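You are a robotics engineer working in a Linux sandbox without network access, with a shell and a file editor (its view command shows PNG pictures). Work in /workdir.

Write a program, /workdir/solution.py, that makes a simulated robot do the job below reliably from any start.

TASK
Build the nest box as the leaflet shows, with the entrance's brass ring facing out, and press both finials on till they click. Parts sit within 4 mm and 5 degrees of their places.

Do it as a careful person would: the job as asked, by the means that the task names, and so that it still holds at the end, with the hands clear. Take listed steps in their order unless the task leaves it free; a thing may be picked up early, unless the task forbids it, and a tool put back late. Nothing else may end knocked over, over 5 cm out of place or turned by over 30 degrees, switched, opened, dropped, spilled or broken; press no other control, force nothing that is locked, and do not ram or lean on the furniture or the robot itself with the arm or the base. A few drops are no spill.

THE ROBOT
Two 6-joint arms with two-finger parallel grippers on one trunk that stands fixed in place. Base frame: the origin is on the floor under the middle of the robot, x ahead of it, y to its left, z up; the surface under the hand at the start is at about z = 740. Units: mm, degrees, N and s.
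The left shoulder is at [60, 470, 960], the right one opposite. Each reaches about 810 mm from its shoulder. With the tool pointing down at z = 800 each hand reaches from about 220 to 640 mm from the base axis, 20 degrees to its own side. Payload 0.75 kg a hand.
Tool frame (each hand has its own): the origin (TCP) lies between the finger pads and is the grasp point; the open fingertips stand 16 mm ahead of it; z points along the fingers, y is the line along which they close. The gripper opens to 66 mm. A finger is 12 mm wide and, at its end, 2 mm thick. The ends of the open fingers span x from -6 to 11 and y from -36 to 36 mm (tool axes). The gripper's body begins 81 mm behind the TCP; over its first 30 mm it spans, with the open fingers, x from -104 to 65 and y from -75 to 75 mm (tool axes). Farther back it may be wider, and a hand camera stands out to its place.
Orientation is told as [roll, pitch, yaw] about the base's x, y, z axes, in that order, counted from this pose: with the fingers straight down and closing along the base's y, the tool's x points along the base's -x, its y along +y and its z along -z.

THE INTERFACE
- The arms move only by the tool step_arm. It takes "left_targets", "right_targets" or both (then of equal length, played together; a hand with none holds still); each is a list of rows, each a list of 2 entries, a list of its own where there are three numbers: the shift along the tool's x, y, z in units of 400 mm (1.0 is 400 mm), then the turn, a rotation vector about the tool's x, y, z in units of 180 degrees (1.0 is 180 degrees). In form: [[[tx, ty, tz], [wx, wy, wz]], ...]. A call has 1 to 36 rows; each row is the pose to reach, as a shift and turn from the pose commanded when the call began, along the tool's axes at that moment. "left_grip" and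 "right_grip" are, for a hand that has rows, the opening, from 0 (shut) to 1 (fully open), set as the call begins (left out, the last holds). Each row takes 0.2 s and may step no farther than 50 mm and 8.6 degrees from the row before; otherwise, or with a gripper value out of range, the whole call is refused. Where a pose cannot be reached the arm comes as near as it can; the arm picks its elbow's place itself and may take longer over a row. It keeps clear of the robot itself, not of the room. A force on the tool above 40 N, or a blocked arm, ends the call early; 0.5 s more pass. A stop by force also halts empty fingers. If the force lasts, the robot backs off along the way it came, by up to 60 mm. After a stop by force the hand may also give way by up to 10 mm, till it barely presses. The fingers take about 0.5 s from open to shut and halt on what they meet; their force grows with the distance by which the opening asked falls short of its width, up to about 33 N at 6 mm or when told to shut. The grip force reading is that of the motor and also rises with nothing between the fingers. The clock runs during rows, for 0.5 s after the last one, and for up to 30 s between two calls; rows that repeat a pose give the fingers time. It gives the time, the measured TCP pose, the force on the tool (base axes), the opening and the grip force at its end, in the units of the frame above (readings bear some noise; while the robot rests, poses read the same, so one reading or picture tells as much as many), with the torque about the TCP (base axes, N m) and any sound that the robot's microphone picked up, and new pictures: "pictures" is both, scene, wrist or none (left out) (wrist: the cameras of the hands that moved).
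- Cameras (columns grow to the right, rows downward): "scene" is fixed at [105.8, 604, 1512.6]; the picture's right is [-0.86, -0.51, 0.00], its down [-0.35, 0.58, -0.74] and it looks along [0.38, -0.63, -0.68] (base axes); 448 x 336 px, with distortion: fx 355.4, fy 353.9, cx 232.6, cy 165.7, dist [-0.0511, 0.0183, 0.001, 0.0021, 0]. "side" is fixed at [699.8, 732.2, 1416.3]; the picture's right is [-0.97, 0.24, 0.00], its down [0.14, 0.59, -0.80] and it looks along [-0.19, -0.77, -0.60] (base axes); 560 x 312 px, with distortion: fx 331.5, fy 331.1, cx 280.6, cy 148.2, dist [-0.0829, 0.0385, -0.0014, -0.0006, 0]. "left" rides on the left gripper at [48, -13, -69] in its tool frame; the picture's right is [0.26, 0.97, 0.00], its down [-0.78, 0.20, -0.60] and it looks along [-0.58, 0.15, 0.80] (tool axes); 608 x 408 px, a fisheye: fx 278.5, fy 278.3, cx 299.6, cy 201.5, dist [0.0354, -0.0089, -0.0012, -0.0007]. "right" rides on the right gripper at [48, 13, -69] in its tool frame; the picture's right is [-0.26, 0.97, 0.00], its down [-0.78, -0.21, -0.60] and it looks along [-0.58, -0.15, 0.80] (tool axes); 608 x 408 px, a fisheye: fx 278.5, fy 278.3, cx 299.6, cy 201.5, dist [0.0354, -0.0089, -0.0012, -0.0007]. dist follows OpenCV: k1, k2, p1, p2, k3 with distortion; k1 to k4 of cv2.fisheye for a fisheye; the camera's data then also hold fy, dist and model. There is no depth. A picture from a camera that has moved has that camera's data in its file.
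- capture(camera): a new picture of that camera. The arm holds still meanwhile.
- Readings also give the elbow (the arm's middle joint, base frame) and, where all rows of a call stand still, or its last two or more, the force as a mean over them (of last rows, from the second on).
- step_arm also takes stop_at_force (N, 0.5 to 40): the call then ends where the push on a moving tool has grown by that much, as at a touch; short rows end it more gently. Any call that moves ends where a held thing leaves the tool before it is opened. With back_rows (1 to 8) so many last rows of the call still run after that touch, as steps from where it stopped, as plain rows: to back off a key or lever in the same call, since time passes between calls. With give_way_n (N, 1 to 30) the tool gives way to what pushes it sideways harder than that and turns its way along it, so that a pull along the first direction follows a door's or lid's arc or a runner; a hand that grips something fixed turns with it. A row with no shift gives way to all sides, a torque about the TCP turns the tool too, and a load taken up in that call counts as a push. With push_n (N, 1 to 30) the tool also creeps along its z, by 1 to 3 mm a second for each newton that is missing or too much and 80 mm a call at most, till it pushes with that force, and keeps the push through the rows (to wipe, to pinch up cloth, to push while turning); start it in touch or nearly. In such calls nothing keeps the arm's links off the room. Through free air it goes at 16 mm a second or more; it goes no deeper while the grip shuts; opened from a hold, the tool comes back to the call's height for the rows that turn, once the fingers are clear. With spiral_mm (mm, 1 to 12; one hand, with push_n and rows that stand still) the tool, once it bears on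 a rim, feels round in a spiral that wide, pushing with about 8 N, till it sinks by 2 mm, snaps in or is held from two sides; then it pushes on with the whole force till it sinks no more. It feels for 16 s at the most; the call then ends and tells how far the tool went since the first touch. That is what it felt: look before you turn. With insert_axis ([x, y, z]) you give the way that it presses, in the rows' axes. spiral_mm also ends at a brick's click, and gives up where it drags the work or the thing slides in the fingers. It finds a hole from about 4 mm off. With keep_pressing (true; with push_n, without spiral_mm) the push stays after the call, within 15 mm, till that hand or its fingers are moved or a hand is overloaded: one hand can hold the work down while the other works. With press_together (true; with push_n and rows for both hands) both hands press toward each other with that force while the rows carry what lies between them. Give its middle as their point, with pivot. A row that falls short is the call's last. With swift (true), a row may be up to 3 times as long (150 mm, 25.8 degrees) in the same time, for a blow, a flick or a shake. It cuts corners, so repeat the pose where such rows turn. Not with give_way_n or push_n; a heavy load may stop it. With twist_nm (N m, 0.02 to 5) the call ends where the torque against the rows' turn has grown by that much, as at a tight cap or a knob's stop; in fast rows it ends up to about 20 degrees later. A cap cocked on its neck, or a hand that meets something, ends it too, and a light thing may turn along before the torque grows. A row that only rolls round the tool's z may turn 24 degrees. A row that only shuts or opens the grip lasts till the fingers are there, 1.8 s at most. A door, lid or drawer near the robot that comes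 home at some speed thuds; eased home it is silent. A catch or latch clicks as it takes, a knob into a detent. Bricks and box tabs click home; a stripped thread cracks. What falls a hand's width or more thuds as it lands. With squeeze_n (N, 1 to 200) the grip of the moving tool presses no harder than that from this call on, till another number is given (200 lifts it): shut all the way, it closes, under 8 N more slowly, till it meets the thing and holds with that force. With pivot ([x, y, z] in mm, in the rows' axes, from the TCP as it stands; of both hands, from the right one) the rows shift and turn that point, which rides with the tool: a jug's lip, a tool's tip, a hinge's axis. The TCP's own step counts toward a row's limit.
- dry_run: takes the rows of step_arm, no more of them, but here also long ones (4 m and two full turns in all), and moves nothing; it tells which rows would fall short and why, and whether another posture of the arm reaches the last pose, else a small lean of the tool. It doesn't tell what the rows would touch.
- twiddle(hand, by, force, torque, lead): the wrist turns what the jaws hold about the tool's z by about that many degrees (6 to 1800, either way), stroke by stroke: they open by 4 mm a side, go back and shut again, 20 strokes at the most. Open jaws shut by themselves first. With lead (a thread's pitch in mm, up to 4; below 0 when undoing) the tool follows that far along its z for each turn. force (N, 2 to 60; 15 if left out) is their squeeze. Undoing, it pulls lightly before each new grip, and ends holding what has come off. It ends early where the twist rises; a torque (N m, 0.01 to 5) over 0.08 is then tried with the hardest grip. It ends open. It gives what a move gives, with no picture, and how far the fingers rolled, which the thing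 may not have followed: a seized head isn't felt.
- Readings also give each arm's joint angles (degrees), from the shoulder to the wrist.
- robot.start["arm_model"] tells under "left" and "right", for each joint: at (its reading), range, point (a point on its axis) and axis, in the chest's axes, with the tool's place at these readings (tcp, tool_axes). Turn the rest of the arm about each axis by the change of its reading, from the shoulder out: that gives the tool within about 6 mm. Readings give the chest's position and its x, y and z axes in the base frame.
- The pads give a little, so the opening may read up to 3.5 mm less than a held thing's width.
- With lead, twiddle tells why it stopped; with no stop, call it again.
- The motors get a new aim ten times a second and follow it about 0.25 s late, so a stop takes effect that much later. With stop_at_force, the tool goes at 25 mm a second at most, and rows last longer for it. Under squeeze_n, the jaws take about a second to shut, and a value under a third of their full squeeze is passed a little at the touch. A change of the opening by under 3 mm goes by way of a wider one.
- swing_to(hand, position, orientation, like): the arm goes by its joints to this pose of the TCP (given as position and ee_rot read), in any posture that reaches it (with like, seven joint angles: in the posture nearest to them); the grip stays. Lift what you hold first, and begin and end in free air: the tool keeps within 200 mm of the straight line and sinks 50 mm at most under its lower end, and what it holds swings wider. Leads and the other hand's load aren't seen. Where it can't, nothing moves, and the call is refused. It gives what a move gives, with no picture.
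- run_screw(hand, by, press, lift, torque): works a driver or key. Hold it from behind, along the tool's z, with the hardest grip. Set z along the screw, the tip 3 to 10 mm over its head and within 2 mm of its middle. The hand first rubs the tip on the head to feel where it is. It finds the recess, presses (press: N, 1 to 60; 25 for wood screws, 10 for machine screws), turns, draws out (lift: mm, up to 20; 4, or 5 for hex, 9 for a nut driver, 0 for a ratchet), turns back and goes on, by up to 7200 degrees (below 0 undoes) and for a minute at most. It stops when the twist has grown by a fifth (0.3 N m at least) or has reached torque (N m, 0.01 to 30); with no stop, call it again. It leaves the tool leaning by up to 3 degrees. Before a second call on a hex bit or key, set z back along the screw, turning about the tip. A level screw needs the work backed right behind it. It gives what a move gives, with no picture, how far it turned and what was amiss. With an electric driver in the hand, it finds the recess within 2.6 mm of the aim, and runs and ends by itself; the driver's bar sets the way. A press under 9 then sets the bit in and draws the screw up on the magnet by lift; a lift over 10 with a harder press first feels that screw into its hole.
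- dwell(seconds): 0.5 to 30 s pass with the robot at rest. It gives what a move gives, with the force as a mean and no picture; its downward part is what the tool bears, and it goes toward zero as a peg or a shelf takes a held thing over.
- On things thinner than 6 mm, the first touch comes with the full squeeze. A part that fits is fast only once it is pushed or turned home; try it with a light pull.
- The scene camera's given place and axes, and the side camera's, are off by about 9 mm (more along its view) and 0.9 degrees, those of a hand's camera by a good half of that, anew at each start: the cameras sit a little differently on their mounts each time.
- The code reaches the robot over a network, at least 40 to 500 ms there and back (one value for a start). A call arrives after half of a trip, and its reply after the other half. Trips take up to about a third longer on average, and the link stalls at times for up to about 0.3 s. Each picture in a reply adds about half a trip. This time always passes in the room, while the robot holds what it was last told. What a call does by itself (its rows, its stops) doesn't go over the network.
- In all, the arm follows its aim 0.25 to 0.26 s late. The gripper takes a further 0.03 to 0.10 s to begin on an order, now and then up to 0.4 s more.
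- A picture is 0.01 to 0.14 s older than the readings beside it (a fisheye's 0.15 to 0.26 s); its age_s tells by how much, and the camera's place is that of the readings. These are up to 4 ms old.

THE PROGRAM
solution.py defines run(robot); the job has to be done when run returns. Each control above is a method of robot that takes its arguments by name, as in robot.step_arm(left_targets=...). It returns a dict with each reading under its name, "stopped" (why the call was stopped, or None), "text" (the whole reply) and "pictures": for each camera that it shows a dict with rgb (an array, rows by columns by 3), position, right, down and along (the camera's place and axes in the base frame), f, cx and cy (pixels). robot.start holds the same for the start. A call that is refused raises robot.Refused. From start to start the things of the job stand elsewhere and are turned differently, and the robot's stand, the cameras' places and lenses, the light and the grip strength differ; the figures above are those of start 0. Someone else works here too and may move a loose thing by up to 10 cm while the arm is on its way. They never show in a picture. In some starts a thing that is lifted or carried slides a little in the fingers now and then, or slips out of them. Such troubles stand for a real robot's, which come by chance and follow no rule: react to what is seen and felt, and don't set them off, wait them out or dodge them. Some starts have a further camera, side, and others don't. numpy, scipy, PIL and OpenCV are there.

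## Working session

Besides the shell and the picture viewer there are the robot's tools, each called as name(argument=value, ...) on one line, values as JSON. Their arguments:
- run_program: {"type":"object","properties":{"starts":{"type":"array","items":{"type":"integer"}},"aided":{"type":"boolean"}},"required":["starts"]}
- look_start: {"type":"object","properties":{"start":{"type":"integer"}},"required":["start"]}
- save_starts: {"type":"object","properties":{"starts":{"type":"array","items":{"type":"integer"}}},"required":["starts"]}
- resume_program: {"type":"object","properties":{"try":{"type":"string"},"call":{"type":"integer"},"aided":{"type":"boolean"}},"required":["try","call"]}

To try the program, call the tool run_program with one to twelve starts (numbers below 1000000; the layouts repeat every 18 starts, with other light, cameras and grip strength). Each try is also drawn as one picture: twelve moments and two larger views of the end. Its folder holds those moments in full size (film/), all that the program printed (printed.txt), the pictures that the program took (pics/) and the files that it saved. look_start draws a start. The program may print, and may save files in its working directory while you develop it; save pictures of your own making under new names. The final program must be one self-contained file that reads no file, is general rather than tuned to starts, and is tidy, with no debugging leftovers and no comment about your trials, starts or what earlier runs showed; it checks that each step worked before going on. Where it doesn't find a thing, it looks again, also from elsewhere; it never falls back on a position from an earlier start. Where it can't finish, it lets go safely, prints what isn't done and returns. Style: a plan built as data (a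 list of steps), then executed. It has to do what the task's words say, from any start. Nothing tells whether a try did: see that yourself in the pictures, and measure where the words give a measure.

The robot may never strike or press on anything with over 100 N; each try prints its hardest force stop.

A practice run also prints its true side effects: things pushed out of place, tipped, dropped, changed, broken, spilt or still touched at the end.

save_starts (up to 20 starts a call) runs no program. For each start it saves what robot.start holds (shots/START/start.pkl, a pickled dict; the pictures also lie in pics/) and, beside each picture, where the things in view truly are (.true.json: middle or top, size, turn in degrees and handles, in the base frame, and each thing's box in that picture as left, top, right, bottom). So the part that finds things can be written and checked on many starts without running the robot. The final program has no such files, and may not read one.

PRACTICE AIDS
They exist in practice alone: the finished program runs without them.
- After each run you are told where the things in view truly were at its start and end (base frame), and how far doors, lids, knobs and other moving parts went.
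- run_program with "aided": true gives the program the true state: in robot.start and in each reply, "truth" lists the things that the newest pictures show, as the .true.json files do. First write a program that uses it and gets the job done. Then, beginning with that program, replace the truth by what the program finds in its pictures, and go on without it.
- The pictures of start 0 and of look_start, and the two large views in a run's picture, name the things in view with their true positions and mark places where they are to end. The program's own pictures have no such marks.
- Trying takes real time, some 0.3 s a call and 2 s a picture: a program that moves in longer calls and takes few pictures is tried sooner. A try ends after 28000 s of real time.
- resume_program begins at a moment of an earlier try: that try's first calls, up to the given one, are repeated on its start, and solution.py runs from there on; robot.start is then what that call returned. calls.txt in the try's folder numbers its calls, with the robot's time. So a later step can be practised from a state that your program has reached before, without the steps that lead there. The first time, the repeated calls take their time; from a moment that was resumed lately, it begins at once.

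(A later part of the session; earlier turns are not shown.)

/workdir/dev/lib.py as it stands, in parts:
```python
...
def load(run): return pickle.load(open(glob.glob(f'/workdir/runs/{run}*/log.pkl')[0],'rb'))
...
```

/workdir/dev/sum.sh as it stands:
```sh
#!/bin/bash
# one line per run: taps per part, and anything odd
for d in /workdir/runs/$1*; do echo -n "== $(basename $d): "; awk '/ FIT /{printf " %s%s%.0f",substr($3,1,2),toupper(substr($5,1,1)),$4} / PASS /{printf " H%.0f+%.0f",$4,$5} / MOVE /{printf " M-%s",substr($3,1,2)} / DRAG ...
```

run_program(starts=[110,115,90,91,93,94,95,96,98,99], aided=true)

```text
start 110: the program ran to its end; ended at 1382 s after 554 calls; force stops 0; side effects: none; picture: runs/023_start110/film.png
truly, at the start (base frame, mm): mortised floor board middle [558.0, 55.0, 749.0], turned -104.0 degrees; grooved post middle [377.0, 215.0, 828.0], turned -90.0 degrees; grooved post middle [442.0, 215.0, 828.0], turned 90.0 degrees; grooved post middle [507.0, 215.0, 828.0], turned 0.0 degrees; grooved post middle [572.0, 215.0, 828.0], turned -90.0 degrees; entrance wall middle [460.0, 305.0, 817.0], turned 0.0 degrees; plain wall middle [460.0, 355.0, 817.0], turned 0.0 degrees; plain wall middle [460.0, 405.0, 817.0], turned 0.0 degrees; plain wall middle [460.0, 455.0, 817.0], turned 0.0 degrees; walnut perch middle [407.0, -40.0, 746.0], turned -83.0 degrees; pine gable middle [486.0, -157.0, 791.0], turned -83.0 degrees; pine gable middle [541.0, -165.0, 791.0], turned -91.0 degrees; teal roof board middle [490.0, -285.0, 803.0], turned -3.0 degrees; teal roof board middle [490.0, -335.0, 803.0], turned -3.0 degrees; white ridge bar middle [321.0, -171.0, 751.0], turned -99.0 degrees; red finial middle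 [642.0, -120.0, 756.0], turned 50.0 degrees
truly, at the end (base frame, mm): mortised floor board middle [374.0, 49.0, 749.0], turned -95.0 degrees; grooved post middle [425.0, -12.0, 826.0], turned 85.0 degrees; grooved post middle [313.0, -2.0, 826.0], turned -5.0 degrees; grooved post middle [434.0, 100.0, 826.0], turned 175.0 degrees; grooved post middle [323.0, 110.0, 826.0], turned -95.0 degrees; entrance wall middle [318.0, 54.0, 827.0], turned -95.0 degrees; plain wall middle [378.0, 105.0, 827.0], turned -5.0 degrees; plain wall middle [429.0, 44.0, 827.0], turned 85.0 degrees; plain wall middle [369.0, -7.0, 827.0], turned 175.0 degrees; walnut perch middle [304.0, 55.0, 817.0], turned -94.0 degrees; pine gable middle [429.0, 44.0, 950.0], turned -95.0 degrees; pine gable middle [318.0, 54.0, 950.0], turned -95.0 degrees; teal roof board middle [378.0, 107.0, 933.0], turned 85.0 degrees; teal roof board middle [368.0, -8.0, 933.0], turned 85.0 degrees; white ridge bar middle [374.0, 50.0, 980.0], turned -5.0 degrees; red finial middle [318.0, 54.0, 1008.0], turned 53.0 degrees
The nest box is built, and both finials have clicked.
real 2072 cpu 273

start 115: the program ran to its end; ended at 1320 s after 532 calls; force stops 0; side effects: none; picture: runs/023_start115/film.png
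truly, at the start (base frame, mm): mortised floor board middle [534.0, 71.0, 749.0], turned -100.0 degrees; grooved post middle [377.0, 215.0, 828.0], turned -90.0 degrees; grooved post middle [443.0, 215.0, 828.0], turned 90.0 degrees; grooved post middle [508.0, 215.0, 828.0], turned 0.0 degrees; grooved post middle [572.0, 215.0, 828.0], turned -90.0 degrees; entrance wall middle [460.0, 305.0, 817.0], turned 0.0 degrees; plain wall middle [460.0, 355.0, 817.0], turned 0.0 degrees; plain wall middle [460.0, 405.0, 817.0], turned 0.0 degrees; plain wall middle [460.0, 455.0, 817.0], turned 0.0 degrees; walnut perch middle [281.0, -9.0, 746.0], turned -88.0 degrees; pine gable middle [391.0, -23.0, 791.0], turned -105.0 degrees; pine gable middle [544.0, -152.0, 791.0], turned -116.0 degrees; teal roof board middle [490.0, -285.0, 803.0], turned -3.0 degrees; teal roof board middle [490.0, -335.0, 803.0], turned -3.0 degrees; white ridge bar middle [653.0, -135.0, 751.0], turned 76.0 degrees; red finial middle [386.0, 150.0, 756.0], turned 45.0 degrees
truly, at the end (base frame, mm): mortised floor board middle [368.0, 47.0, 749.0], turned -95.0 degrees; grooved post middle [419.0, -14.0, 826.0], turned 85.0 degrees; grooved post middle [429.0, 98.0, 826.0], turned 175.0 degrees; grooved post middle [308.0, -4.0, 826.0], turned -5.0 degrees; grooved post middle [318.0, 108.0, 826.0], turned -95.0 degrees; entrance wall middle [313.0, 53.0, 827.0], turned -95.0 degrees; plain wall middle [374.0, 103.0, 827.0], turned -5.0 degrees; plain wall middle [424.0, 42.0, 827.0], turned 85.0 degrees; plain wall middle [363.0, -8.0, 827.0], turned 175.0 degrees; walnut perch middle [299.0, 54.0, 817.0], turned -94.0 degrees; pine gable middle [424.0, 42.0, 949.0], turned -95.0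 degrees; pine gable middle [312.0, 52.0, 950.0], turned -95.0 degrees; teal roof board middle [363.0, -10.0, 933.0], turned 85.0 degrees; teal roof board middle [373.0, 105.0, 933.0], turned 85.0 degrees; white ridge bar middle [368.0, 47.0, 980.0], turned 175.0 degrees; red finial middle [424.0, 42.0, 1008.0], turned -117.0 degrees
The nest box is built, and both finials have clicked.
real 1963 cpu 278

start 90: the program ran to its end; ended at 1931 s after 684 calls; force stops 2, the hardest at 51 N; side effects: none; picture: runs/023_start90/film.png
truly, at the start (base frame, mm): mortised floor board middle [560.0, 15.0, 749.0], turned -86.0 degrees; grooved post middle [427.0, 165.0, 828.0], turned -90.0 degrees; grooved post middle [493.0, 165.0, 828.0], turned 90.0 degrees; grooved post middle [558.0, 165.0, 828.0], turned 0.0 degrees; grooved post middle [622.0, 165.0, 828.0], turned -90.0 degrees; entrance wall middle [510.0, 255.0, 817.0], turned 0.0 degrees; plain wall middle [510.0, 305.0, 817.0], turned 0.0 degrees; plain wall middle [510.0, 355.0, 817.0], turned 0.0 degrees; plain wall middle [510.0, 405.0, 817.0], turned 0.0 degrees; walnut perch middle [410.0, -64.0, 746.0], turned -82.0 degrees; pine gable middle [545.0, -169.0, 791.0], turned -86.0 degrees; pine gable middle [624.0, -224.0, 791.0], turned -83.0 degrees; teal roof board middle [540.0, -335.0, 803.0], turned -3.0 degrees; teal roof board middle [540.0, -385.0, 803.0], turned -3.0 degrees; white ridge bar middle [405.0, -160.0, 751.0], turned -171.0 degrees; red finial middle [677.0, -300.0, 756.0], turned -51.0 degrees
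truly, at the end (base frame, mm): mortised floor board middle [381.0, 33.0, 749.0], turned -96.0 degrees; grooved post middle [431.0, -28.0, 826.0], turned 84.0 degrees; grooved post middle [331.0, 94.0, 826.0], turned -95.0 degrees; grooved post middle [320.0, -18.0, 826.0], turned -6.0 degrees; grooved post middle [442.0, 83.0, 826.0], turned 174.0 degrees; entrance wall middle [326.0, 38.0, 827.0], turned -96.0 degrees; plain wall middle [376.0, -23.0, 827.0], turned -6.0 degrees; plain wall middle [437.0, 28.0, 827.0], turned -96.0 degrees; plain wall middle [387.0, 89.0, 827.0], turned 174.0 degrees; walnut perch middle [312.0, 40.0, 817.0], turned -97.0 degrees; pine gable middle [437.0, 27.0, 949.0], turned -96.0 degrees; pine gable middle [325.0, 38.0, 950.0], turned -96.0 degrees; teal roof board middle [386.0, 90.0, 933.0], turned 84.0 degrees; teal roof board middle [375.0, -25.0, 933.0], turned 84.0 degrees; white ridge bar middle [381.0, 33.0, 980.0], turned -5.0 degrees; red finial middle [437.0, 27.0, 1008.0], turned 19.0 degrees
Stopped: could not make out the finial at its place
Not done: fit the front finial; take the hands clear
real 2601 cpu 390

start 91: the program ran to its end; ended at 540 s after 190 calls; force stops 0; side effects: none; picture: runs/023_start91/film.png
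truly, at the start (base frame, mm): mortised floor board middle [530.0, 131.0, 749.0], turned -89.0 degrees; grooved post middle [327.0, 265.0, 828.0], turned -90.0 degrees; grooved post middle [393.0, 265.0, 828.0], turned 90.0 degrees; grooved post middle [458.0, 265.0, 828.0], turned 0.0 degrees; grooved post middle [522.0, 265.0, 828.0], turned -90.0 degrees; entrance wall middle [410.0, 355.0, 817.0], turned 0.0 degrees; plain wall middle [410.0, 405.0, 817.0], turned 0.0 degrees; plain wall middle [410.0, 455.0, 817.0], turned 0.0 degrees; plain wall middle [410.0, 505.0, 817.0], turned 0.0 degrees; walnut perch middle [296.0, -31.0, 746.0], turned -122.0 degrees; pine gable middle [471.0, -113.0, 791.0], turned -89.0 degrees; pine gable middle [564.0, -104.0, 791.0], turned -66.0 degrees; teal roof board middle [440.0, -235.0, 803.0], turned -3.0 degrees; teal roof board middle [440.0, -285.0, 803.0], turned -3.0 degrees; white ridge bar middle [361.0, 106.0, 751.0], turned 98.0 degrees; red finial middle [290.0, 27.0, 756.0], turned 86.0 degrees
truly, at the end (base frame, mm): mortised floor board middle [373.0, 55.0, 749.0], turned -95.0 degrees; grooved post middle [424.0, -6.0, 826.0], turned 85.0 degrees; grooved post middle [313.0, 4.0, 826.0], turned -5.0 degrees; grooved post middle [434.0, 106.0, 826.0], turned 175.0 degrees; grooved post middle [552.0, 95.0, 754.0], turned 159.0 degrees; entrance wall middle [410.0, 355.0, 817.0], turned 0.0 degrees; plain wall middle [410.0, 405.0, 817.0], turned 0.0 degrees; plain wall middle [410.0, 455.0, 817.0], turned 0.0 degrees; plain wall middle [410.0, 505.0, 817.0], turned 0.0 degrees; walnut perch middle [367.0, -144.0, 746.0], turned -100.0 degrees; pine gable middle [471.0, -113.0, 791.0], turned -89.0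 degrees; pine gable middle [564.0, -104.0, 791.0], turned -66.0 degrees; teal roof board middle [440.0, -235.0, 803.0], turned -3.0 degrees; teal roof board middle [440.0, -285.0, 803.0], turned -3.0 degrees; white ridge bar middle [584.0, 484.0, 751.0], turned 90.0 degrees; red finial middle [284.0, -149.0, 756.0], turned 73.0 degrees
Stopped: found no way to take the post to its place
Not done: fit the near left post; fit the right wall; fit the back wall; fit the left wall; fit the entrance wall; fit the perch; fit the back gable; fit the front gable; fit the left roof board; fit the right roof board; fit the ridge bar; fit the back finial; fit the front finial; take the hands clear
real 946 cpu 180

start 93: the program ran to its end; ended at 674 s after 220 calls; force stops 0; side effects: none; picture: runs/023_start93/film.png
truly, at the start (base frame, mm): mortised floor board middle [564.0, 160.0, 749.0], turned -7.0 degrees; grooved post middle [377.0, 315.0, 828.0], turned -90.0 degrees; grooved post middle [443.0, 315.0, 828.0], turned 90.0 degrees; grooved post middle [508.0, 315.0, 828.0], turned 0.0 degrees; grooved post middle [572.0, 315.0, 828.0], turned -90.0 degrees; entrance wall middle [460.0, 405.0, 817.0], turned 0.0 degrees; plain wall middle [460.0, 455.0, 817.0], turned 0.0 degrees; plain wall middle [460.0, 505.0, 817.0], turned 0.0 degrees; plain wall middle [460.0, 555.0, 817.0], turned 0.0 degrees; walnut perch middle [338.0, 176.0, 746.0], turned -114.0 degrees; pine gable middle [447.0, -18.0, 791.0], turned -94.0 degrees; pine gable middle [587.0, -74.0, 791.0], turned -115.0 degrees; teal roof board middle [490.0, -185.0, 803.0], turned -3.0 degrees; teal roof board middle [490.0, -235.0, 803.0], turned -3.0 degrees; white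 ridge bar middle [359.0, -59.0, 751.0], turned -89.0 degrees; red finial middle [399.0, 127.0, 756.0], turned 102.0 degrees
truly, at the end (base frame, mm): mortised floor board middle [375.0, 54.0, 749.0], turned -5.0 degrees; grooved post middle [576.0, 180.0, 754.0], turned -124.0 degrees; grooved post middle [426.0, -7.0, 826.0], turned 85.0 degrees; grooved post middle [436.0, 105.0, 826.0], turned 175.0 degrees; grooved post middle [314.0, 4.0, 826.0], turned -5.0 degrees; entrance wall middle [460.0, 405.0, 817.0], turned 0.0 degrees; plain wall middle [460.0, 455.0, 817.0], turned 0.0 degrees; plain wall middle [460.0, 505.0, 817.0], turned 0.0 degrees; plain wall middle [460.0, 555.0, 817.0], turned 0.0 degrees; walnut perch middle [631.0, 483.0, 746.0], turned -99.0 degrees; pine gable middle [286.0, -267.0, 791.0], turned 91.0 degrees; pine gable middle [587.0, -74.0, 791.0], turned -115.0 degrees; teal roof board middle [490.0, -185.0, 803.0], turned -3.0 degrees; teal roof board middle [490.0, -235.0, 803.0], turned -3.0 degrees; white ridge bar middle [309.0, 508.0, 751.0], turned -89.0 degrees; red finial middle [281.0, 304.0, 756.0], turned 27.0 degrees
Stopped: found no way to take the post to its place
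Not done: fit the near left post; fit the right wall; fit the back wall; fit the left wall; fit the entrance wall; fit the perch; fit the back gable; fit the front gable; fit the left roof board; fit the right roof board; fit the ridge bar; fit the back finial; fit the front finial; take the hands clear
real 1051 cpu 207

start 94: the program ran to its end; ended at 1829 s after 646 calls; force stops 0; side effects: none; picture: runs/023_start94/film.png
truly, at the start (base frame, mm): mortised floor board middle [539.0, 56.0, 749.0], turned -173.0 degrees; grooved post middle [477.0, 215.0, 828.0], turned -90.0 degrees; grooved post middle [543.0, 215.0, 828.0], turned 90.0 degrees; grooved post middle [608.0, 215.0, 828.0], turned 0.0 degrees; grooved post middle [672.0, 215.0, 828.0], turned -90.0 degrees; entrance wall middle [560.0, 305.0, 817.0], turned 0.0 degrees; plain wall middle [560.0, 355.0, 817.0], turned 0.0 degrees; plain wall middle [560.0, 405.0, 817.0], turned 0.0 degrees; plain wall middle [560.0, 455.0, 817.0], turned 0.0 degrees; walnut perch middle [398.0, 77.0, 746.0], turned -92.0 degrees; pine gable middle [564.0, -161.0, 791.0], turned -90.0 degrees; pine gable middle [633.0, -164.0, 791.0], turned -96.0 degrees; teal roof board middle [590.0, -285.0, 803.0], turned -3.0 degrees; teal roof board middle [590.0, -335.0, 803.0], turned -3.0 degrees; white ridge bar middle [728.0, -436.0, 751.0], turned 13.0 degrees; red finial middle [462.0, -113.0, 756.0], turned -47.0 degrees
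truly, at the end (base frame, mm): mortised floor board middle [433.0, 53.0, 749.0], turned 177.0 degrees; grooved post middle [492.0, 106.0, 826.0], turned 177.0 degrees; grooved post middle [486.0, -7.0, 826.0], turned 87.0 degrees; grooved post middle [374.0, -1.0, 826.0], turned -3.0 degrees; grooved post middle [380.0, 112.0, 826.0], turned -93.0 degrees; entrance wall middle [377.0, 56.0, 827.0], turned -93.0 degrees; plain wall middle [430.0, -4.0, 827.0], turned -3.0 degrees; plain wall middle [489.0, 50.0, 827.0], turned -93.0 degrees; plain wall middle [436.0, 108.0, 828.0], turned -3.0 degrees; walnut perch middle [364.0, 56.0, 817.0], turned -92.0 degrees; pine gable middle [377.0, 56.0, 950.0], turned 87.0 degrees; pine gable middle [489.0, 50.0, 950.0], turned -93.0 degrees; teal roof board middle [429.0, -5.0, 933.0], turned 87.0 degrees; teal roof board middle [436.0, 110.0, 933.0], turned 87.0 degrees; white ridge bar middle [433.0, 53.0, 980.0], turned -3.0 degrees; red finial middle [489.0, 50.0, 1008.0], turned -115.0 degrees
Stopped: things are not where they were
Not done: fit the front finial; take the hands clear
real 2474 cpu 370

start 95: the program ran to its end; ended at 290 s after 104 calls; force stops 0; side effects: none; picture: runs/023_start95/film.png
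truly, at the start (base frame, mm): mortised floor board middle [517.0, 137.0, 749.0], turned -7.0 degrees; grooved post middle [377.0, 265.0, 828.0], turned -90.0 degrees; grooved post middle [443.0, 265.0, 828.0], turned 90.0 degrees; grooved post middle [508.0, 265.0, 828.0], turned 0.0 degrees; grooved post middle [572.0, 265.0, 828.0], turned -90.0 degrees; entrance wall middle [460.0, 355.0, 817.0], turned 0.0 degrees; plain wall middle [460.0, 405.0, 817.0], turned 0.0 degrees; plain wall middle [460.0, 455.0, 817.0], turned 0.0 degrees; plain wall middle [460.0, 505.0, 817.0], turned 0.0 degrees; walnut perch middle [342.0, 142.0, 746.0], turned -121.0 degrees; pine gable middle [483.0, -72.0, 791.0], turned -68.0 degrees; pine gable middle [590.0, -114.0, 791.0], turned -92.0 degrees; teal roof board middle [490.0, -235.0, 803.0], turned -3.0 degrees; teal roof board middle [490.0, -285.0, 803.0], turned -3.0 degrees; white ridge bar middle [401.0, -89.0, 751.0], turned -94.0 degrees; red finial middle [287.0, -64.0, 756.0], turned -150.0 degrees
truly, at the end (base frame, mm): mortised floor board middle [376.0, 52.0, 749.0], turned -6.0 degrees; grooved post middle [377.0, 265.0, 828.0], turned -90.0 degrees; grooved post middle [443.0, 265.0, 828.0], turned 90.0 degrees; grooved post middle [508.0, 265.0, 828.0], turned 0.0 degrees; grooved post middle [572.0, 265.0, 828.0], turned -90.0 degrees; entrance wall middle [460.0, 355.0, 817.0], turned 0.0 degrees; plain wall middle [460.0, 405.0, 817.0], turned 0.0 degrees; plain wall middle [460.0, 455.0, 817.0], turned 0.0 degrees; plain wall middle [460.0, 505.0, 817.0], turned 0.0 degrees; walnut perch middle [603.0, 573.0, 746.0], turned -130.0 degrees; pine gable middle [463.0, -448.0, 791.0], turned 0.0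 degrees; pine gable middle [590.0, -114.0, 791.0], turned -92.0 degrees; teal roof board middle [490.0, -235.0, 803.0], turned -3.0 degrees; teal roof board middle [490.0, -285.0, 803.0], turned -3.0 degrees; white ridge bar middle [641.0, 384.0, 751.0], turned -60.0 degrees; red finial middle [281.0, -152.0, 756.0], turned -148.0 degrees
Stopped: the left arm was stopped on its way
Not done: bring the floor board within reach; fit the far right post; fit the far left post; fit the near right post; fit the near left post; fit the right wall; fit the back wall; fit the left wall; fit the entrance wall; fit the perch; fit the back gable; fit the front gable; fit the left roof board; fit the right roof board; fit the ridge bar; fit the back finial; fit the front finial; take the hands clear
real 635 cpu 107

start 96: the program ran to its end; ended at 1631 s after 609 calls; force stops 0; side effects: none; picture: runs/023_start96/film.png
truly, at the start (base frame, mm): mortised floor board middle [485.0, 88.0, 749.0], turned 101.0 degrees; grooved post middle [377.0, 215.0, 828.0], turned -90.0 degrees; grooved post middle [443.0, 215.0, 828.0], turned 90.0 degrees; grooved post middle [508.0, 215.0, 828.0], turned 0.0 degrees; grooved post middle [572.0, 215.0, 828.0], turned -90.0 degrees; entrance wall middle [460.0, 305.0, 817.0], turned 0.0 degrees; plain wall middle [460.0, 355.0, 817.0], turned 0.0 degrees; plain wall middle [460.0, 405.0, 817.0], turned 0.0 degrees; plain wall middle [460.0, 455.0, 817.0], turned 0.0 degrees; walnut perch middle [286.0, 72.0, 746.0], turned -72.0 degrees; pine gable middle [494.0, -159.0, 791.0], turned -102.0 degrees; pine gable middle [553.0, -139.0, 791.0], turned -86.0 degrees; teal roof board middle [490.0, -285.0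, 803.0], turned -3.0 degrees; teal roof board middle [490.0, -335.0, 803.0], turned -3.0 degrees; white ridge bar middle [403.0, -124.0, 751.0], turned 72.0 degrees; red finial middle [557.0, -37.0, 756.0], turned -89.0 degrees
truly, at the end (base frame, mm): mortised floor board middle [364.0, 50.0, 749.0], turned 86.0 degrees; grooved post middle [312.0, 110.0, 826.0], turned -94.0 degrees; grooved post middle [416.0, -10.0, 826.0], turned 86.0 degrees; grooved post middle [424.0, 102.0, 826.0], turned 175.0 degrees; grooved post middle [304.0, -2.0, 826.0], turned -4.0 degrees; entrance wall middle [309.0, 55.0, 827.0], turned -94.0 degrees; plain wall middle [369.0, 106.0, 827.0], turned 176.0 degrees; plain wall middle [420.0, 46.0, 827.0], turned 86.0 degrees; plain wall middle [360.0, -6.0, 827.0], turned 176.0 degrees; walnut perch middle [295.0, 56.0, 817.0], turned -95.0 degrees; pine gable middle [309.0, 54.0, 950.0], turned -94.0 degrees; pine gable middle [420.0, 46.0, 950.0], turned -94.0 degrees; teal roof board middle [360.0, -7.0, 933.0], turned 86.0 degrees; teal roof board middle [369.0, 108.0, 933.0], turned 86.0 degrees; white ridge bar middle [365.0, 50.0, 980.0], turned -4.0 degrees; red finial middle [557.0, -37.0, 756.0], turned -89.0 degrees
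Stopped: things are not where they were
Not done: fit the back finial; fit the front finial; take the hands clear
real 2278 cpu 324

start 98: the program ran to its end; ended at 481 s after 176 calls; force stops 0; side effects: none; picture: runs/023_start98/film.png
truly, at the start (base frame, mm): mortised floor board middle [567.0, 66.0, 749.0], turned -13.0 degrees; grooved post middle [427.0, 215.0, 828.0], turned -90.0 degrees; grooved post middle [493.0, 215.0, 828.0], turned 90.0 degrees; grooved post middle [558.0, 215.0, 828.0], turned 0.0 degrees; grooved post middle [622.0, 215.0, 828.0], turned -90.0 degrees; entrance wall middle [510.0, 305.0, 817.0], turned 0.0 degrees; plain wall middle [510.0, 355.0, 817.0], turned 0.0 degrees; plain wall middle [510.0, 405.0, 817.0], turned 0.0 degrees; plain wall middle [510.0, 455.0, 817.0], turned 0.0 degrees; walnut perch middle [390.0, -21.0, 746.0], turned -84.0 degrees; pine gable middle [553.0, -167.0, 791.0], turned -87.0 degrees; pine gable middle [610.0, -124.0, 791.0], turned -90.0 degrees; teal roof board middle [540.0, -285.0, 803.0], turned -3.0 degrees; teal roof board middle [540.0, -335.0, 803.0], turned -3.0 degrees; white ridge bar middle [418.0, -217.0, 751.0], turned -177.0 degrees; red finial middle [438.0, 74.0, 756.0], turned 27.0 degrees
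truly, at the end (base frame, mm): mortised floor board middle [381.0, 52.0, 749.0], turned -4.0 degrees; grooved post middle [411.0, 411.0, 754.0], turned 174.0 degrees; grooved post middle [433.0, -9.0, 826.0], turned 86.0 degrees; grooved post middle [321.0, 0.0, 826.0], turned -5.0 degrees; grooved post middle [441.0, 103.0, 826.0], turned 176.0 degrees; entrance wall middle [510.0, 305.0, 817.0], turned 0.0 degrees; plain wall middle [510.0, 355.0, 817.0], turned 0.0 degrees; plain wall middle [510.0, 405.0, 817.0], turned 0.0 degrees; plain wall middle [510.0, 455.0, 817.0], turned 0.0 degrees; walnut perch middle [395.0, -125.0, 746.0], turned -70.0 degrees; pine gable middle [553.0, -167.0, 791.0], turned -87.0 degrees; pine gable middle [610.0, -124.0, 791.0], turned -90.0 degrees; teal roof board middle [540.0, -285.0, 803.0], turned -3.0 degrees; teal roof board middle [540.0, -335.0, 803.0], turned -3.0 degrees; white ridge bar middle [418.0, -217.0, 751.0], turned -177.0 degrees; red finial middle [347.0, 331.0, 756.0], turned 161.0 degrees
Stopped: found no way to take the post to its place
Not done: fit the near left post; fit the right wall; fit the back wall; fit the left wall; fit the entrance wall; fit the perch; fit the back gable; fit the front gable; fit the left roof board; fit the right roof board; fit the ridge bar; fit the back finial; fit the front finial; take the hands clear
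real 896 cpu 152

start 99: the program ran to its end; ended at 1904 s after 718 calls; force stops 0; side effects: none; picture: runs/023_start99/film.png
truly, at the start (base frame, mm): mortised floor board middle [534.0, -32.0, 749.0], turned 105.0 degrees; grooved post middle [427.0, 115.0, 828.0], turned -90.0 degrees; grooved post middle [492.0, 115.0, 828.0], turned 90.0 degrees; grooved post middle [557.0, 115.0, 828.0], turned 0.0 degrees; grooved post middle [622.0, 115.0, 828.0], turned -90.0 degrees; entrance wall middle [510.0, 205.0, 817.0], turned 0.0 degrees; plain wall middle [510.0, 255.0, 817.0], turned 0.0 degrees; plain wall middle [510.0, 305.0, 817.0], turned 0.0 degrees; plain wall middle [510.0, 355.0, 817.0], turned 0.0 degrees; walnut perch middle [393.0, 17.0, 746.0], turned -70.0 degrees; pine gable middle [543.0, -232.0, 791.0], turned -107.0 degrees; pine gable middle [644.0, -247.0, 791.0], turned -106.0 degrees; teal roof board middle [540.0, -385.0, 803.0], turned -3.0 degrees; teal roof board middle [540.0, -435.0, 803.0], turned -3.0 degrees; white ridge bar middle [438.0, -243.0, 751.0], turned -96.0 degrees; red finial middle [352.0, -211.0, 756.0], turned 58.0 degrees
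truly, at the end (base frame, mm): mortised floor board middle [413.0, -11.0, 749.0], turned 109.0 degrees; grooved post middle [484.0, -45.0, 826.0], turned 109.0 degrees; grooved post middle [341.0, 24.0, 826.0], turned 19.0 degrees; grooved post middle [379.0, -82.0, 826.0], turned 19.0 degrees; grooved post middle [447.0, 61.0, 826.0], turned -160.0 degrees; entrance wall middle [511.0, 205.0, 817.0], turned 0.0 degrees; plain wall middle [432.0, -64.0, 827.0], turned -160.0 degrees; plain wall middle [466.0, 8.0, 827.0], turned -71.0 degrees; plain wall middle [395.0, 42.0, 827.0], turned 19.0 degrees; walnut perch middle [356.0, 206.0, 746.0], turned -70.0 degrees; pine gable middle [543.0, -232.0, 791.0], turned -107.0 degrees; pine gable middle [644.0, -247.0, 791.0], turned -106.0 degrees; teal roof board middle [540.0, -385.0, 803.0], turned -3.0 degrees; teal roof board middle [540.0, -435.0, 803.0], turned -3.0 degrees; white ridge bar middle [438.0, -243.0, 751.0], turned -96.0 degrees; red finial middle [352.0, -211.0, 756.0], turned 58.0 degrees
Stopped: the entrance would not go into its place
Not done: fit the entrance wall; fit the perch; fit the back gable; fit the front gable; fit the left roof board; fit the right roof board; fit the ridge bar; fit the back finial; fit the front finial; take the hands clear
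real 2925 cpu 439
```

```bash
cd /workdir; cp bak/final22.py solution.py; dev/sum.sh 023 | sed 's/TROUBLE/T/g; s/the //g; s/found no way to take/noway/g' | cut -c1-1500
```

```text
== 023_start110:  M-pe D <46 T fingers did not get hold of floor> <52 reloc floor> D poL1 poL0 poL0 poL1. waL5 waL3 waL0 enL0 peR2 M-ga gaR2.? gaR1 roR1 H1+3 H4+2. fiR2 <495 T things are not where they were> <499 reloc finial> fiR2* fiR4* | call 554 t 1382.4
== 023_start115:  M-ga M-fi M-fi M-pe D poL1 poL0 poL0. poL1 waL5 waL2 waL0 enL0 peR3 gaR2.. gaR1 roR0 H1+3 H13+1 fiL1* fiL0* | call 532 t 1320.1
== 023_start90:  M-pe D poL2 <55 T-DROP post [369.  481.8 808.1]> <61 T post left fingers> <67 reloc post> poL4 poL2 poL1 poL2 waL9 waL7 waL0 enL0 peR1 <296 T-DROP perch [ 381.9 -331.1  791.6]> <300 T perch left fingers> <306 reloc perch> peR1 gaR2 <339 T-NODROP gable> M-ga <360 T-DROP gable [569.6 -71.7 803. ]> <365 T gable left fingers> <384 reloc gable> M-ga <390 T gable left fingers> M-ga gaR1 roR0 H1+3 H5+3 <495 T-DROP ridge [ 543.  -130.3  778.8]> <500 T ridge left fingers> <506 reloc ridge> H2+4[540 0.73 0.64 -3.68] fiR2 <548 T-DROP finial [ 519.  -105.8  804.6]> <553 T finial left fingers> <559 reloc finial> fiR2 <562 T things are not where they were> <565 reloc finial> fiR2 <567 T things are not where they were> <570 reloc finial> fiR2* fiR1 <593 T things are not where they were> <597 reloc finial> fiR1 <599 T things are not where they were> <602 reloc finial> fiR1 <604 T things are not where they were> <607 reloc finial> fiR1 <609 T things are not where they were> <612 reloc finial> fiR1 <614 T things are not where they were> <617 reloc finial> fiR1 <646   ! stopped in row 4 (right hand): force on tool passed its limit at 40 N (the> <648   ! stopped in row 3 (right hand): force on tool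 passed its limit at 51 N (the>?. <672 T could not make out finial at its place> <    raise Trouble('could not make out %s at its place' % self.part.kind)> <<run_path>.Trouble: could not make out finial at its place> | call 684 t 1930.6
== 023_start91:  M-ri M-fi M-pe D poL1 <89 T-NODROP post>.. poL0 <128 T-NODROP post> poL0 <151 T-DROP post [543.7 104.8 812.9]> <156 T post left fingers> <162 reloc post> poL0 <189 T noway post to its place> <189 T noway post to its place> <189 T noway post to its place> <189 T noway post to its place> <189 T noway post to its place> <189 T noway post to its place> <    raise Trouble('noway %s to its place' % place.kind)> <<run_path>.Trouble: noway post to its place> | call 190 t 540.2
== 023_start93:  M-ri M-ga M-fi M-fi M-pe D poL1 <131 T-DROP post [563.6 182.9 818.9]> <136 T post left fingers> <142 reloc post> poL2 poL0 poL0 <217 T noway post to its place> <217 T noway post to its place> <217 T noway post to its place> <217 T noway post to its place> <217 T noway post to its place> <217 T noway post to its place> <    raise Trouble('noway %s to its place' % place.kind)> <<run_path>.Trouble: noway post to its place> | call 220 t 674.4
== 023_start94:  M-pe D poL4 <57 T-DROP post [440.7 489.8 803.3]> <64 T post left fingers> <70 reloc post> H6+3 poL0. poL1 poL3. waL12 waL14 waL1 enL1 peL1 <319 T-DROP perch [440.6 476.8 791.6]> <326 T perch left fingers> <333 reloc perch> peL0 M-ga <365 T-DROP gable [ 447.4 -428.6  804. ]> <370 T gable left fingers> M-ga gaR4 M-ga <415 T things are not where they were> <420 reloc gable> gaR1 roR2 H1+3 H6+2 <504 T-DROP ridge [ 445.7 -358.3  779.1]> <509 T ridge left fingers> <515 reloc ridge> H2+2 fiR4 <561 T-DROP finial [ 448.1 -284.2  804.6]> <567 T finial left fingers> <573 reloc finial> fiR4 <575 T things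 are not where they were> <578 reloc finial> fiR4 <580 T things are not where they were> <583 reloc finial> fiR4 <585 T things are not where they were> <588 reloc finial> fiR4 <590 T things are not where they were> <593 reloc finial> fiR4* fiR2 <619 T things are not where they were> <623 reloc finial> fiR2 <625 T things are not where they were> <628 reloc finial> fiR2 <630 T things are not where they were> <633 reloc finial> fiR2 <635 T things are not where they were> <638 reloc finial> fiR2 <640 T things are not where they were> <643 reloc finial> fiR2 <645 T things are not where they were> <    raise Trouble('things are not where they were')> <<run_path>.Trouble: things are not where they were> | call 646 t 1829.3
== 023_start95:  M-ri M-ga M-fi M-pe D <95   ! None {'left hand out of reach, approached as far as arm can': 'row 5 (row 5: th> D <97   ! None {'left hand out of reach, approached as far as arm can': 'row 1 (row 1: th> <97 T left arm was stopped on its way> D <98   ! None {'left hand out of reach, approached as far as arm can': 'row 1 (row 1: th> <98 T left arm was stopped on its way> D <99   ! None {'left hand out of reach, approached as far as arm can': 'row 1 (row 1: th> <99 T left arm was stopped on its way> D <100   ! None {'left hand out of reach, approached as far as arm can': 'row 1 (row 1: t> <100 T left arm was stopped on its way> D <101   ! None {'left hand out of reach, approached as far as arm can': 'row 1 (row 1: t> <101 T left arm was stopped on its way> D <102   ! None {'left hand out of reach, approached as far as arm can': 'row 1 (row 1: t> <102 T left arm was stopped on its way> <    raise Trouble('%s arm was stopped on its way' % arm.name)> <<run_path>.Trouble: left arm was stopped on its way> | call 104 t 290.1
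== 023_start96:  M-ri M-fi M-pe D poL1 <91 T-DROP post [354.6 497.4 816.8]> <96 T post left fingers> <103 reloc post> poL2 poL0 poL2 H8+4 waL5 waL2 waL0 enL0 peL1 <344 T-DROP perch [339.3 445.4 791.2]> <350 T perch left fingers> <357 reloc perch> peL1 gaR3 <389 T-DROP gable [ 382.  -445.8  803.4]> <393 T gable left fingers> <399 reloc gable> gaR2 gaR1 roR1 H1+3 H8+2 <513 T-DROP ridge [ 399.7 -443.2  777.6]> <519 T ridge left fingers> <525 reloc ridge> H2+2 fiL1 <570 T-DROP finial [331.7 400.7 804.6]> <574 T finial left fingers> <581 reloc finial> fiL1 <583 T things are not where they were> <586 reloc finial> fiL1 <588 T things are not where they were> <591 reloc finial> fiL1 <593 T things are not where they were> <596 reloc finial> fiL1 <603 T fingers did not get hold of finial> <606 reloc finial> fiL1 <608 T things are not where they were> <    raise Trouble('things are not where they were')> <<run_path>.Trouble: things are not where they were> | call 609 t 1630.6
== 023_start98:  M-fi M-fi M-pe D poL2 <88 T-DROP post [385.9 467.6 812.2]> <93 T post left fingers> <99 reloc post> poL2 poL1 poL0 <174 T noway post to its place> <174 T noway post to its place> <174 T noway post to its place> <174 T noway post to its place> <174 T noway post to its place> <174 T noway post to its place> <    raise Trouble('noway %s to its place' % place.kind)> <<run_path>.Trouble: noway post to its place> | call 176 t 480.4
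== 023_start99:  M-fi M-pe D H4+8 <71 T-NODROP post> poL1 <105 T-DROP post [532.9 475.8 801.1]> <112 T post left fingers> <119 reloc post> poL5. poL2 H8+1 H4+5 waL11 waL1 enL1...... <381 T entrance would not go into its place>...... <432 T entrance would not go into its place>... enL1..? <527 T could not make out entrance at its place> <530 reloc floor> <531   ! None {'heard': 'thud'}> <541 T could not make out entrance at its place> <571 reloc floor> enL2...... <631 T entrance would not go into its place>...... <679 T entrance would not go into its place> <    raise Trouble('%s would not go into its place' % self.place.kind)> <<run_path>.Trouble: entrance would not go into its place>... | call 718 t 1903.8
```

```bash
cd /workdir/dev; awk '$1>=86' ../runs/023_start95/notes.txt | head -24 | cut -c1-520; python - <<'E'
from lib import *
L=load('023_start95')
for n in range(88,99):
    name,kw,r=L[n]
    print(n,name,len(kw.get('left_targets',[])),r.get('left_position'),r.get('left_ee_rot'),r.get('left_joint angles'),r.get('left_force'))
E
```

```text
88   sighted 0.95 224 [ 0. -0.  0.  0.  0.  0.]
90   at grip 1.54 -0.49
91   width 15.3 33.1
95   ! None {'left hand out of reach, approached as far as the arm can': 'row 5 (row 5: the arm would meet the other arm; short by 6.0 mm and 0.0 degrees)'}
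96 floor 1.0 [375.1  52.7 740.    0.   -0.   -6.2] [365.  45. 740.   0.  -0.  -5.]
96 DRAG right 0.05 [-72. -53.  26.]
97   ! None {'left hand out of reach, approached as far as the arm can': 'row 1 (row 1: the arm would meet the other arm; short by 14.0 mm and 2.0 degrees)'}
97 TROUBLE the left arm was stopped on its way
97 SITE [365.  45.]
97 DRAG right 0.05 [-72. -53.  26.]
98   ! None {'left hand out of reach, approached as far as the arm can': 'row 1 (row 1: the arm would meet the other arm; short by 14.0 mm and 2.0 degrees)'}
98 TROUBLE the left arm was stopped on its way
98 SITE [365.  45.]
98 DRAG right 0.05 [-72. -53.  26.]
99   ! None {'left hand out of reach, approached as far as the arm can': 'row 1 (row 1: the arm would meet the other arm; short by 14.0 mm and 1.0 degrees)'}
99 TROUBLE the left arm was stopped on its way
99 SITE [365.  45.]
99 DRAG right 0.05 [-72. -53.  26.]
100   ! None {'left hand out of reach, approached as far as the arm can': 'row 1 (row 1: the arm would meet the other arm; short by 14.0 mm and 1.0 degrees)'}
100 TROUBLE the left arm was stopped on its way
100 SITE [365.  45.]
100 DRAG right 0.05 [-72. -53.  26.]
101   ! None {'left hand out of reach, approached as far as the arm can': 'row 1 (row 1: the arm would meet the other arm; short by 15.0 mm and 1.0 degrees)'}
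101 TROUBLE the left arm was stopped on its way
88 capture 0 None None None None
89 step_arm 2 [437.6, 88.7, 792.9] [-1.4, -1.7, -95.3] [44.5, 48.1, 0.0, 66.1, 2.4, 65.8, -51.9] [-7.3, 6.0, 5.5]
90 step_arm 7 [438.1, 87.0, 769.5] [-1.5, -2.2, -95.4] [44.4, 50.6, 0.0, 66.3, 2.9, 62.9, -52.3] [-10.7, 8.9, 4.8]
91 step_arm 3 [438.4, 86.8, 769.0] [-1.4, -2.2, -95.3] [44.4, 50.7, 0.0, 66.2, 2.9, 62.8, -52.3] [-9.7, 9.7, 6.3]
92 step_arm 30 [294.9, -8.0, 770.0] [-1.3, -1.6, -93.3] [63.1, 49.1, 0.0, 69.1, 2.2, 61.1, -31.3] [-7.0, 20.8, 2.9]
93 step_arm 1 [295.5, -7.8, 769.6] [-1.0, -1.4, -93.2] [63.2, 49.1, 0.0, 69.1, 1.8, 61.1, -31.0] [1.4, -6.7, 4.2]
94 step_arm 3 [298.6, -6.9, 770.1] [-0.1, -1.2, -93.2] [63.2, 49.0, 0.0, 69.2, 0.7, 60.8, -30.4] [-2.1, 4.0, -0.3]
95 step_arm 6 [298.5, 3.5, 779.1] [-0.4, 1.8, -93.2] [63.1, 48.1, 0.0, 69.1, -0.7, 64.5, -29.8] [4.6, -8.7, -21.2]
96 capture 0 None None None None
97 step_arm 30 [299.3, 3.3, 781.0] [-0.3, 1.7, -93.3] [63.1, 48.0, 0.0, 69.0, -0.7, 64.7, -30.0] [15.2, -25.1, -20.3]
98 step_arm 30 [299.4, 3.7, 782.1] [-0.3, 1.6, -93.3] [63.1, 47.8, 0.0, 69.1, -0.7, 64.7, -30.0] [11.2, -21.8, -19.9]
```

```bash
cd /workdir/dev; awk '$1>=74 && $1<=88' ../runs/023_start95/notes.txt | cut -c1-200; python - <<'E'
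from lib import *
L=load('023_start95')
for n in range(78,96):
    name,kw,r=L[n]
    if name=='step_arm': print(n,[k for k in kw if 'targ' in k],r['left_position'],r['left_elbow'],'R',r['right_position'],r['right_ee_rot'],r['right_elbow'],r['right_joint angles'])
print(L[95][2]['text'][:900])
E
```

```text
74   at grip 1.02 1.05
75   width 11.7 32.6
77   held 0.89 [-1.4 -0.2 -2.7  0.2  2.   0.4] 11.7
79   held 0.88 [-1.8 -0.1 -1.9  0.   2.7 -0.1] 11.7
81   down [0.7 0.  0.2 0.1 0.1 0.1]
85 MOVED 0.8 [ 0.8 -0.4 -0.  -0.  -0.  -0.9]
85 DRAG left 0.06 [-72. -59.  26.]
88   sighted 0.95 224 [ 0. -0.  0.  0.  0.  0.]
78 ['left_targets'] [596.3, 577.9, 785.1] [323.9, 530.3, 1103.9] R [283.0, -148.6, 817.9] [1.6, 0.6, -76.1] [153.5, -335.0, 1221.5] [55.6, 21.0, 0.0, 111.1, -0.8, 46.3, 132.2]
80 ['left_targets'] [596.1, 578.1, 777.4] [323.9, 530.3, 1103.9] R [283.1, -148.5, 818.1] [1.6, 0.6, -76.1] [153.5, -335.0, 1221.5] [55.6, 20.9, 0.0, 111.1, -0.8, 46.3, 132.2]
81 ['left_targets'] [596.7, 581.1, 757.2] [325.8, 532.8, 1094.0] R [283.2, -148.5, 818.4] [1.6, 0.7, -76.1] [153.5, -335.0, 1221.5] [55.6, 20.9, 0.0, 111.1, -0.8, 46.3, 132.2]
82 ['left_targets'] [596.5, 581.0, 757.1] [325.8, 532.8, 1094.0] R [283.2, -148.5, 818.4] [1.6, 0.7, -76.2] [153.5, -335.0, 1221.5] [55.6, 20.9, 0.0, 111.1, -0.8, 46.3, 132.2]
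83 ['left_targets'] [595.7, 580.7, 756.3] [325.8, 532.8, 1094.0] R [283.1, -148.3, 818.8] [1.7, 0.7, -76.2] [153.5, -335.0, 1221.5] [55.6, 20.9, 0.0, 111.1, -0.8, 46.3, 132.2]
84 ['left_targets'] [593.7, 579.8, 803.6] [313.1, 528.8, 1116.9] R [283.2, -148.2, 819.0] [1.7, 0.7, -76.2] [153.5, -335.0, 1221.5] [55.6, 20.9, 0.0, 111.1, -0.8, 46.3, 132.2]
86 ['left_targets'] [555.9, 248.9, 968.1] [280.8, 376.7, 1152.6] R [283.4, -148.3, 819.2] [1.7, 0.7, -76.2] [153.5, -335.0, 1221.5] [55.6, 20.8, 0.0, 111.1, -0.8, 46.3, 132.2]
87 ['left_targets'] [438.6, 89.7, 812.3] [241.7, 289.2, 1124.0] R [283.5, -148.3, 819.5] [1.7, 0.7, -76.2] [153.5, -335.0, 1221.5] [55.5, 20.8, 0.0, 111.1, -0.8, 46.3, 132.2]
89 ['left_targets'] [437.6, 88.7, 792.9] [247.9, 287.2, 1115.9] R [283.5, -148.2, 819.6] [1.8, 0.7, -76.2] [153.5, -335.0, 1221.5] [55.5, 20.8, 0.0, 111.1, -0.8, 46.3, 132.2]
90 ['left_targets'] [438.1, 87.0, 769.5] [253.5, 283.2, 1102.0] R [283.5, -148.2, 819.7] [1.8, 0.8, -76.2] [153.5, -335.0, 1221.5] [55.5, 20.7, 0.0, 111.1, -0.8, 46.3, 132.2]
91 ['left_targets'] [438.4, 86.8, 769.0] [253.5, 283.2, 1102.0] R [283.2, -148.0, 819.8] [1.8, 0.8, -76.2] [151.8, -337.2, 1217.7] [55.5, 20.7, 0.0, 111.1, -0.8, 46.3, 132.2]
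92 ['left_targets'] [294.9, -8.0, 770.0] [179.5, 229.9, 1113.6] R [283.3, -147.9, 820.1] [1.8, 0.8, -76.2] [151.1, -334.2, 1220.9] [55.5, 20.7, 0.0, 111.1, -0.8, 46.3, 132.2]
93 ['left_targets'] [295.5, -7.8, 769.6] [179.5, 229.9, 1113.6] R [283.3, -147.9, 820.1] [1.8, 0.8, -76.2] [151.1, -334.2, 1220.9] [55.5, 20.7, 0.0, 111.1, -0.8, 46.3, 132.2]
94 ['left_targets'] [298.6, -6.9, 770.1] [180.9, 231.9, 1114.0] R [283.3, -147.9, 820.2] [1.8, 0.8, -76.2] [151.1, -334.2, 1220.9] [55.5, 20.7, 0.0, 111.1, -0.8, 46.3, 132.2]
95 ['left_targets'] [298.5, 3.5, 779.1] [179.2, 234.0, 1113.7] R [283.5, -147.5, 820.6] [1.8, 0.9, -76.2] [151.1, -334.2, 1220.9] [55.6, 20.6, 0.0, 111.1, -0.8, 46.3, 132.2]
time: 257.7
left_position: [298.5, 3.5, 779.1]
left_ee_rot: [-0.4, 1.8, -93.2]
left_force: [4.6, -8.7, -21.2]
left_wrist_torque: [0.28, -0.27, 0.05]
left_gripper_width: 24.4
left_finger_force: 0.0
left_joint angles: [63.1, 48.1, 0.0, 69.1, -0.7, 64.5, -29.8]
left_elbow: [179.2, 234.0, 1113.7]
left hand out of reach, approached as far as the arm can: row 5 (row 5: the arm would meet the other arm; short by 6.0 mm and 0.0 degrees)
right_position: [283.5, -147.5, 820.6]
right_ee_rot: [1.8, 0.9, -76.2]
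right_force: [1.1, 1.8, 0.0]
right_wrist_torque: [0.18, 0.01, 0.05]
right_gripper_width: 38.1
right_finger_force: 0.1
right_joint angles: [55.6, 20.6, 0.0, 111.1, -0.8, 46.3, 132.2]
right_elbow: [151.1, -334.2, 1220.9]
left joints allow a turn about the tool's z of: [140.0, 0.0]
chest position: [-0.1, 0.2, 960.2]
chest axes: [[1.0, 0.0, 0.0], [0.0, 1.0, 0.0], [0.0, 0.0, 1.0]]
```

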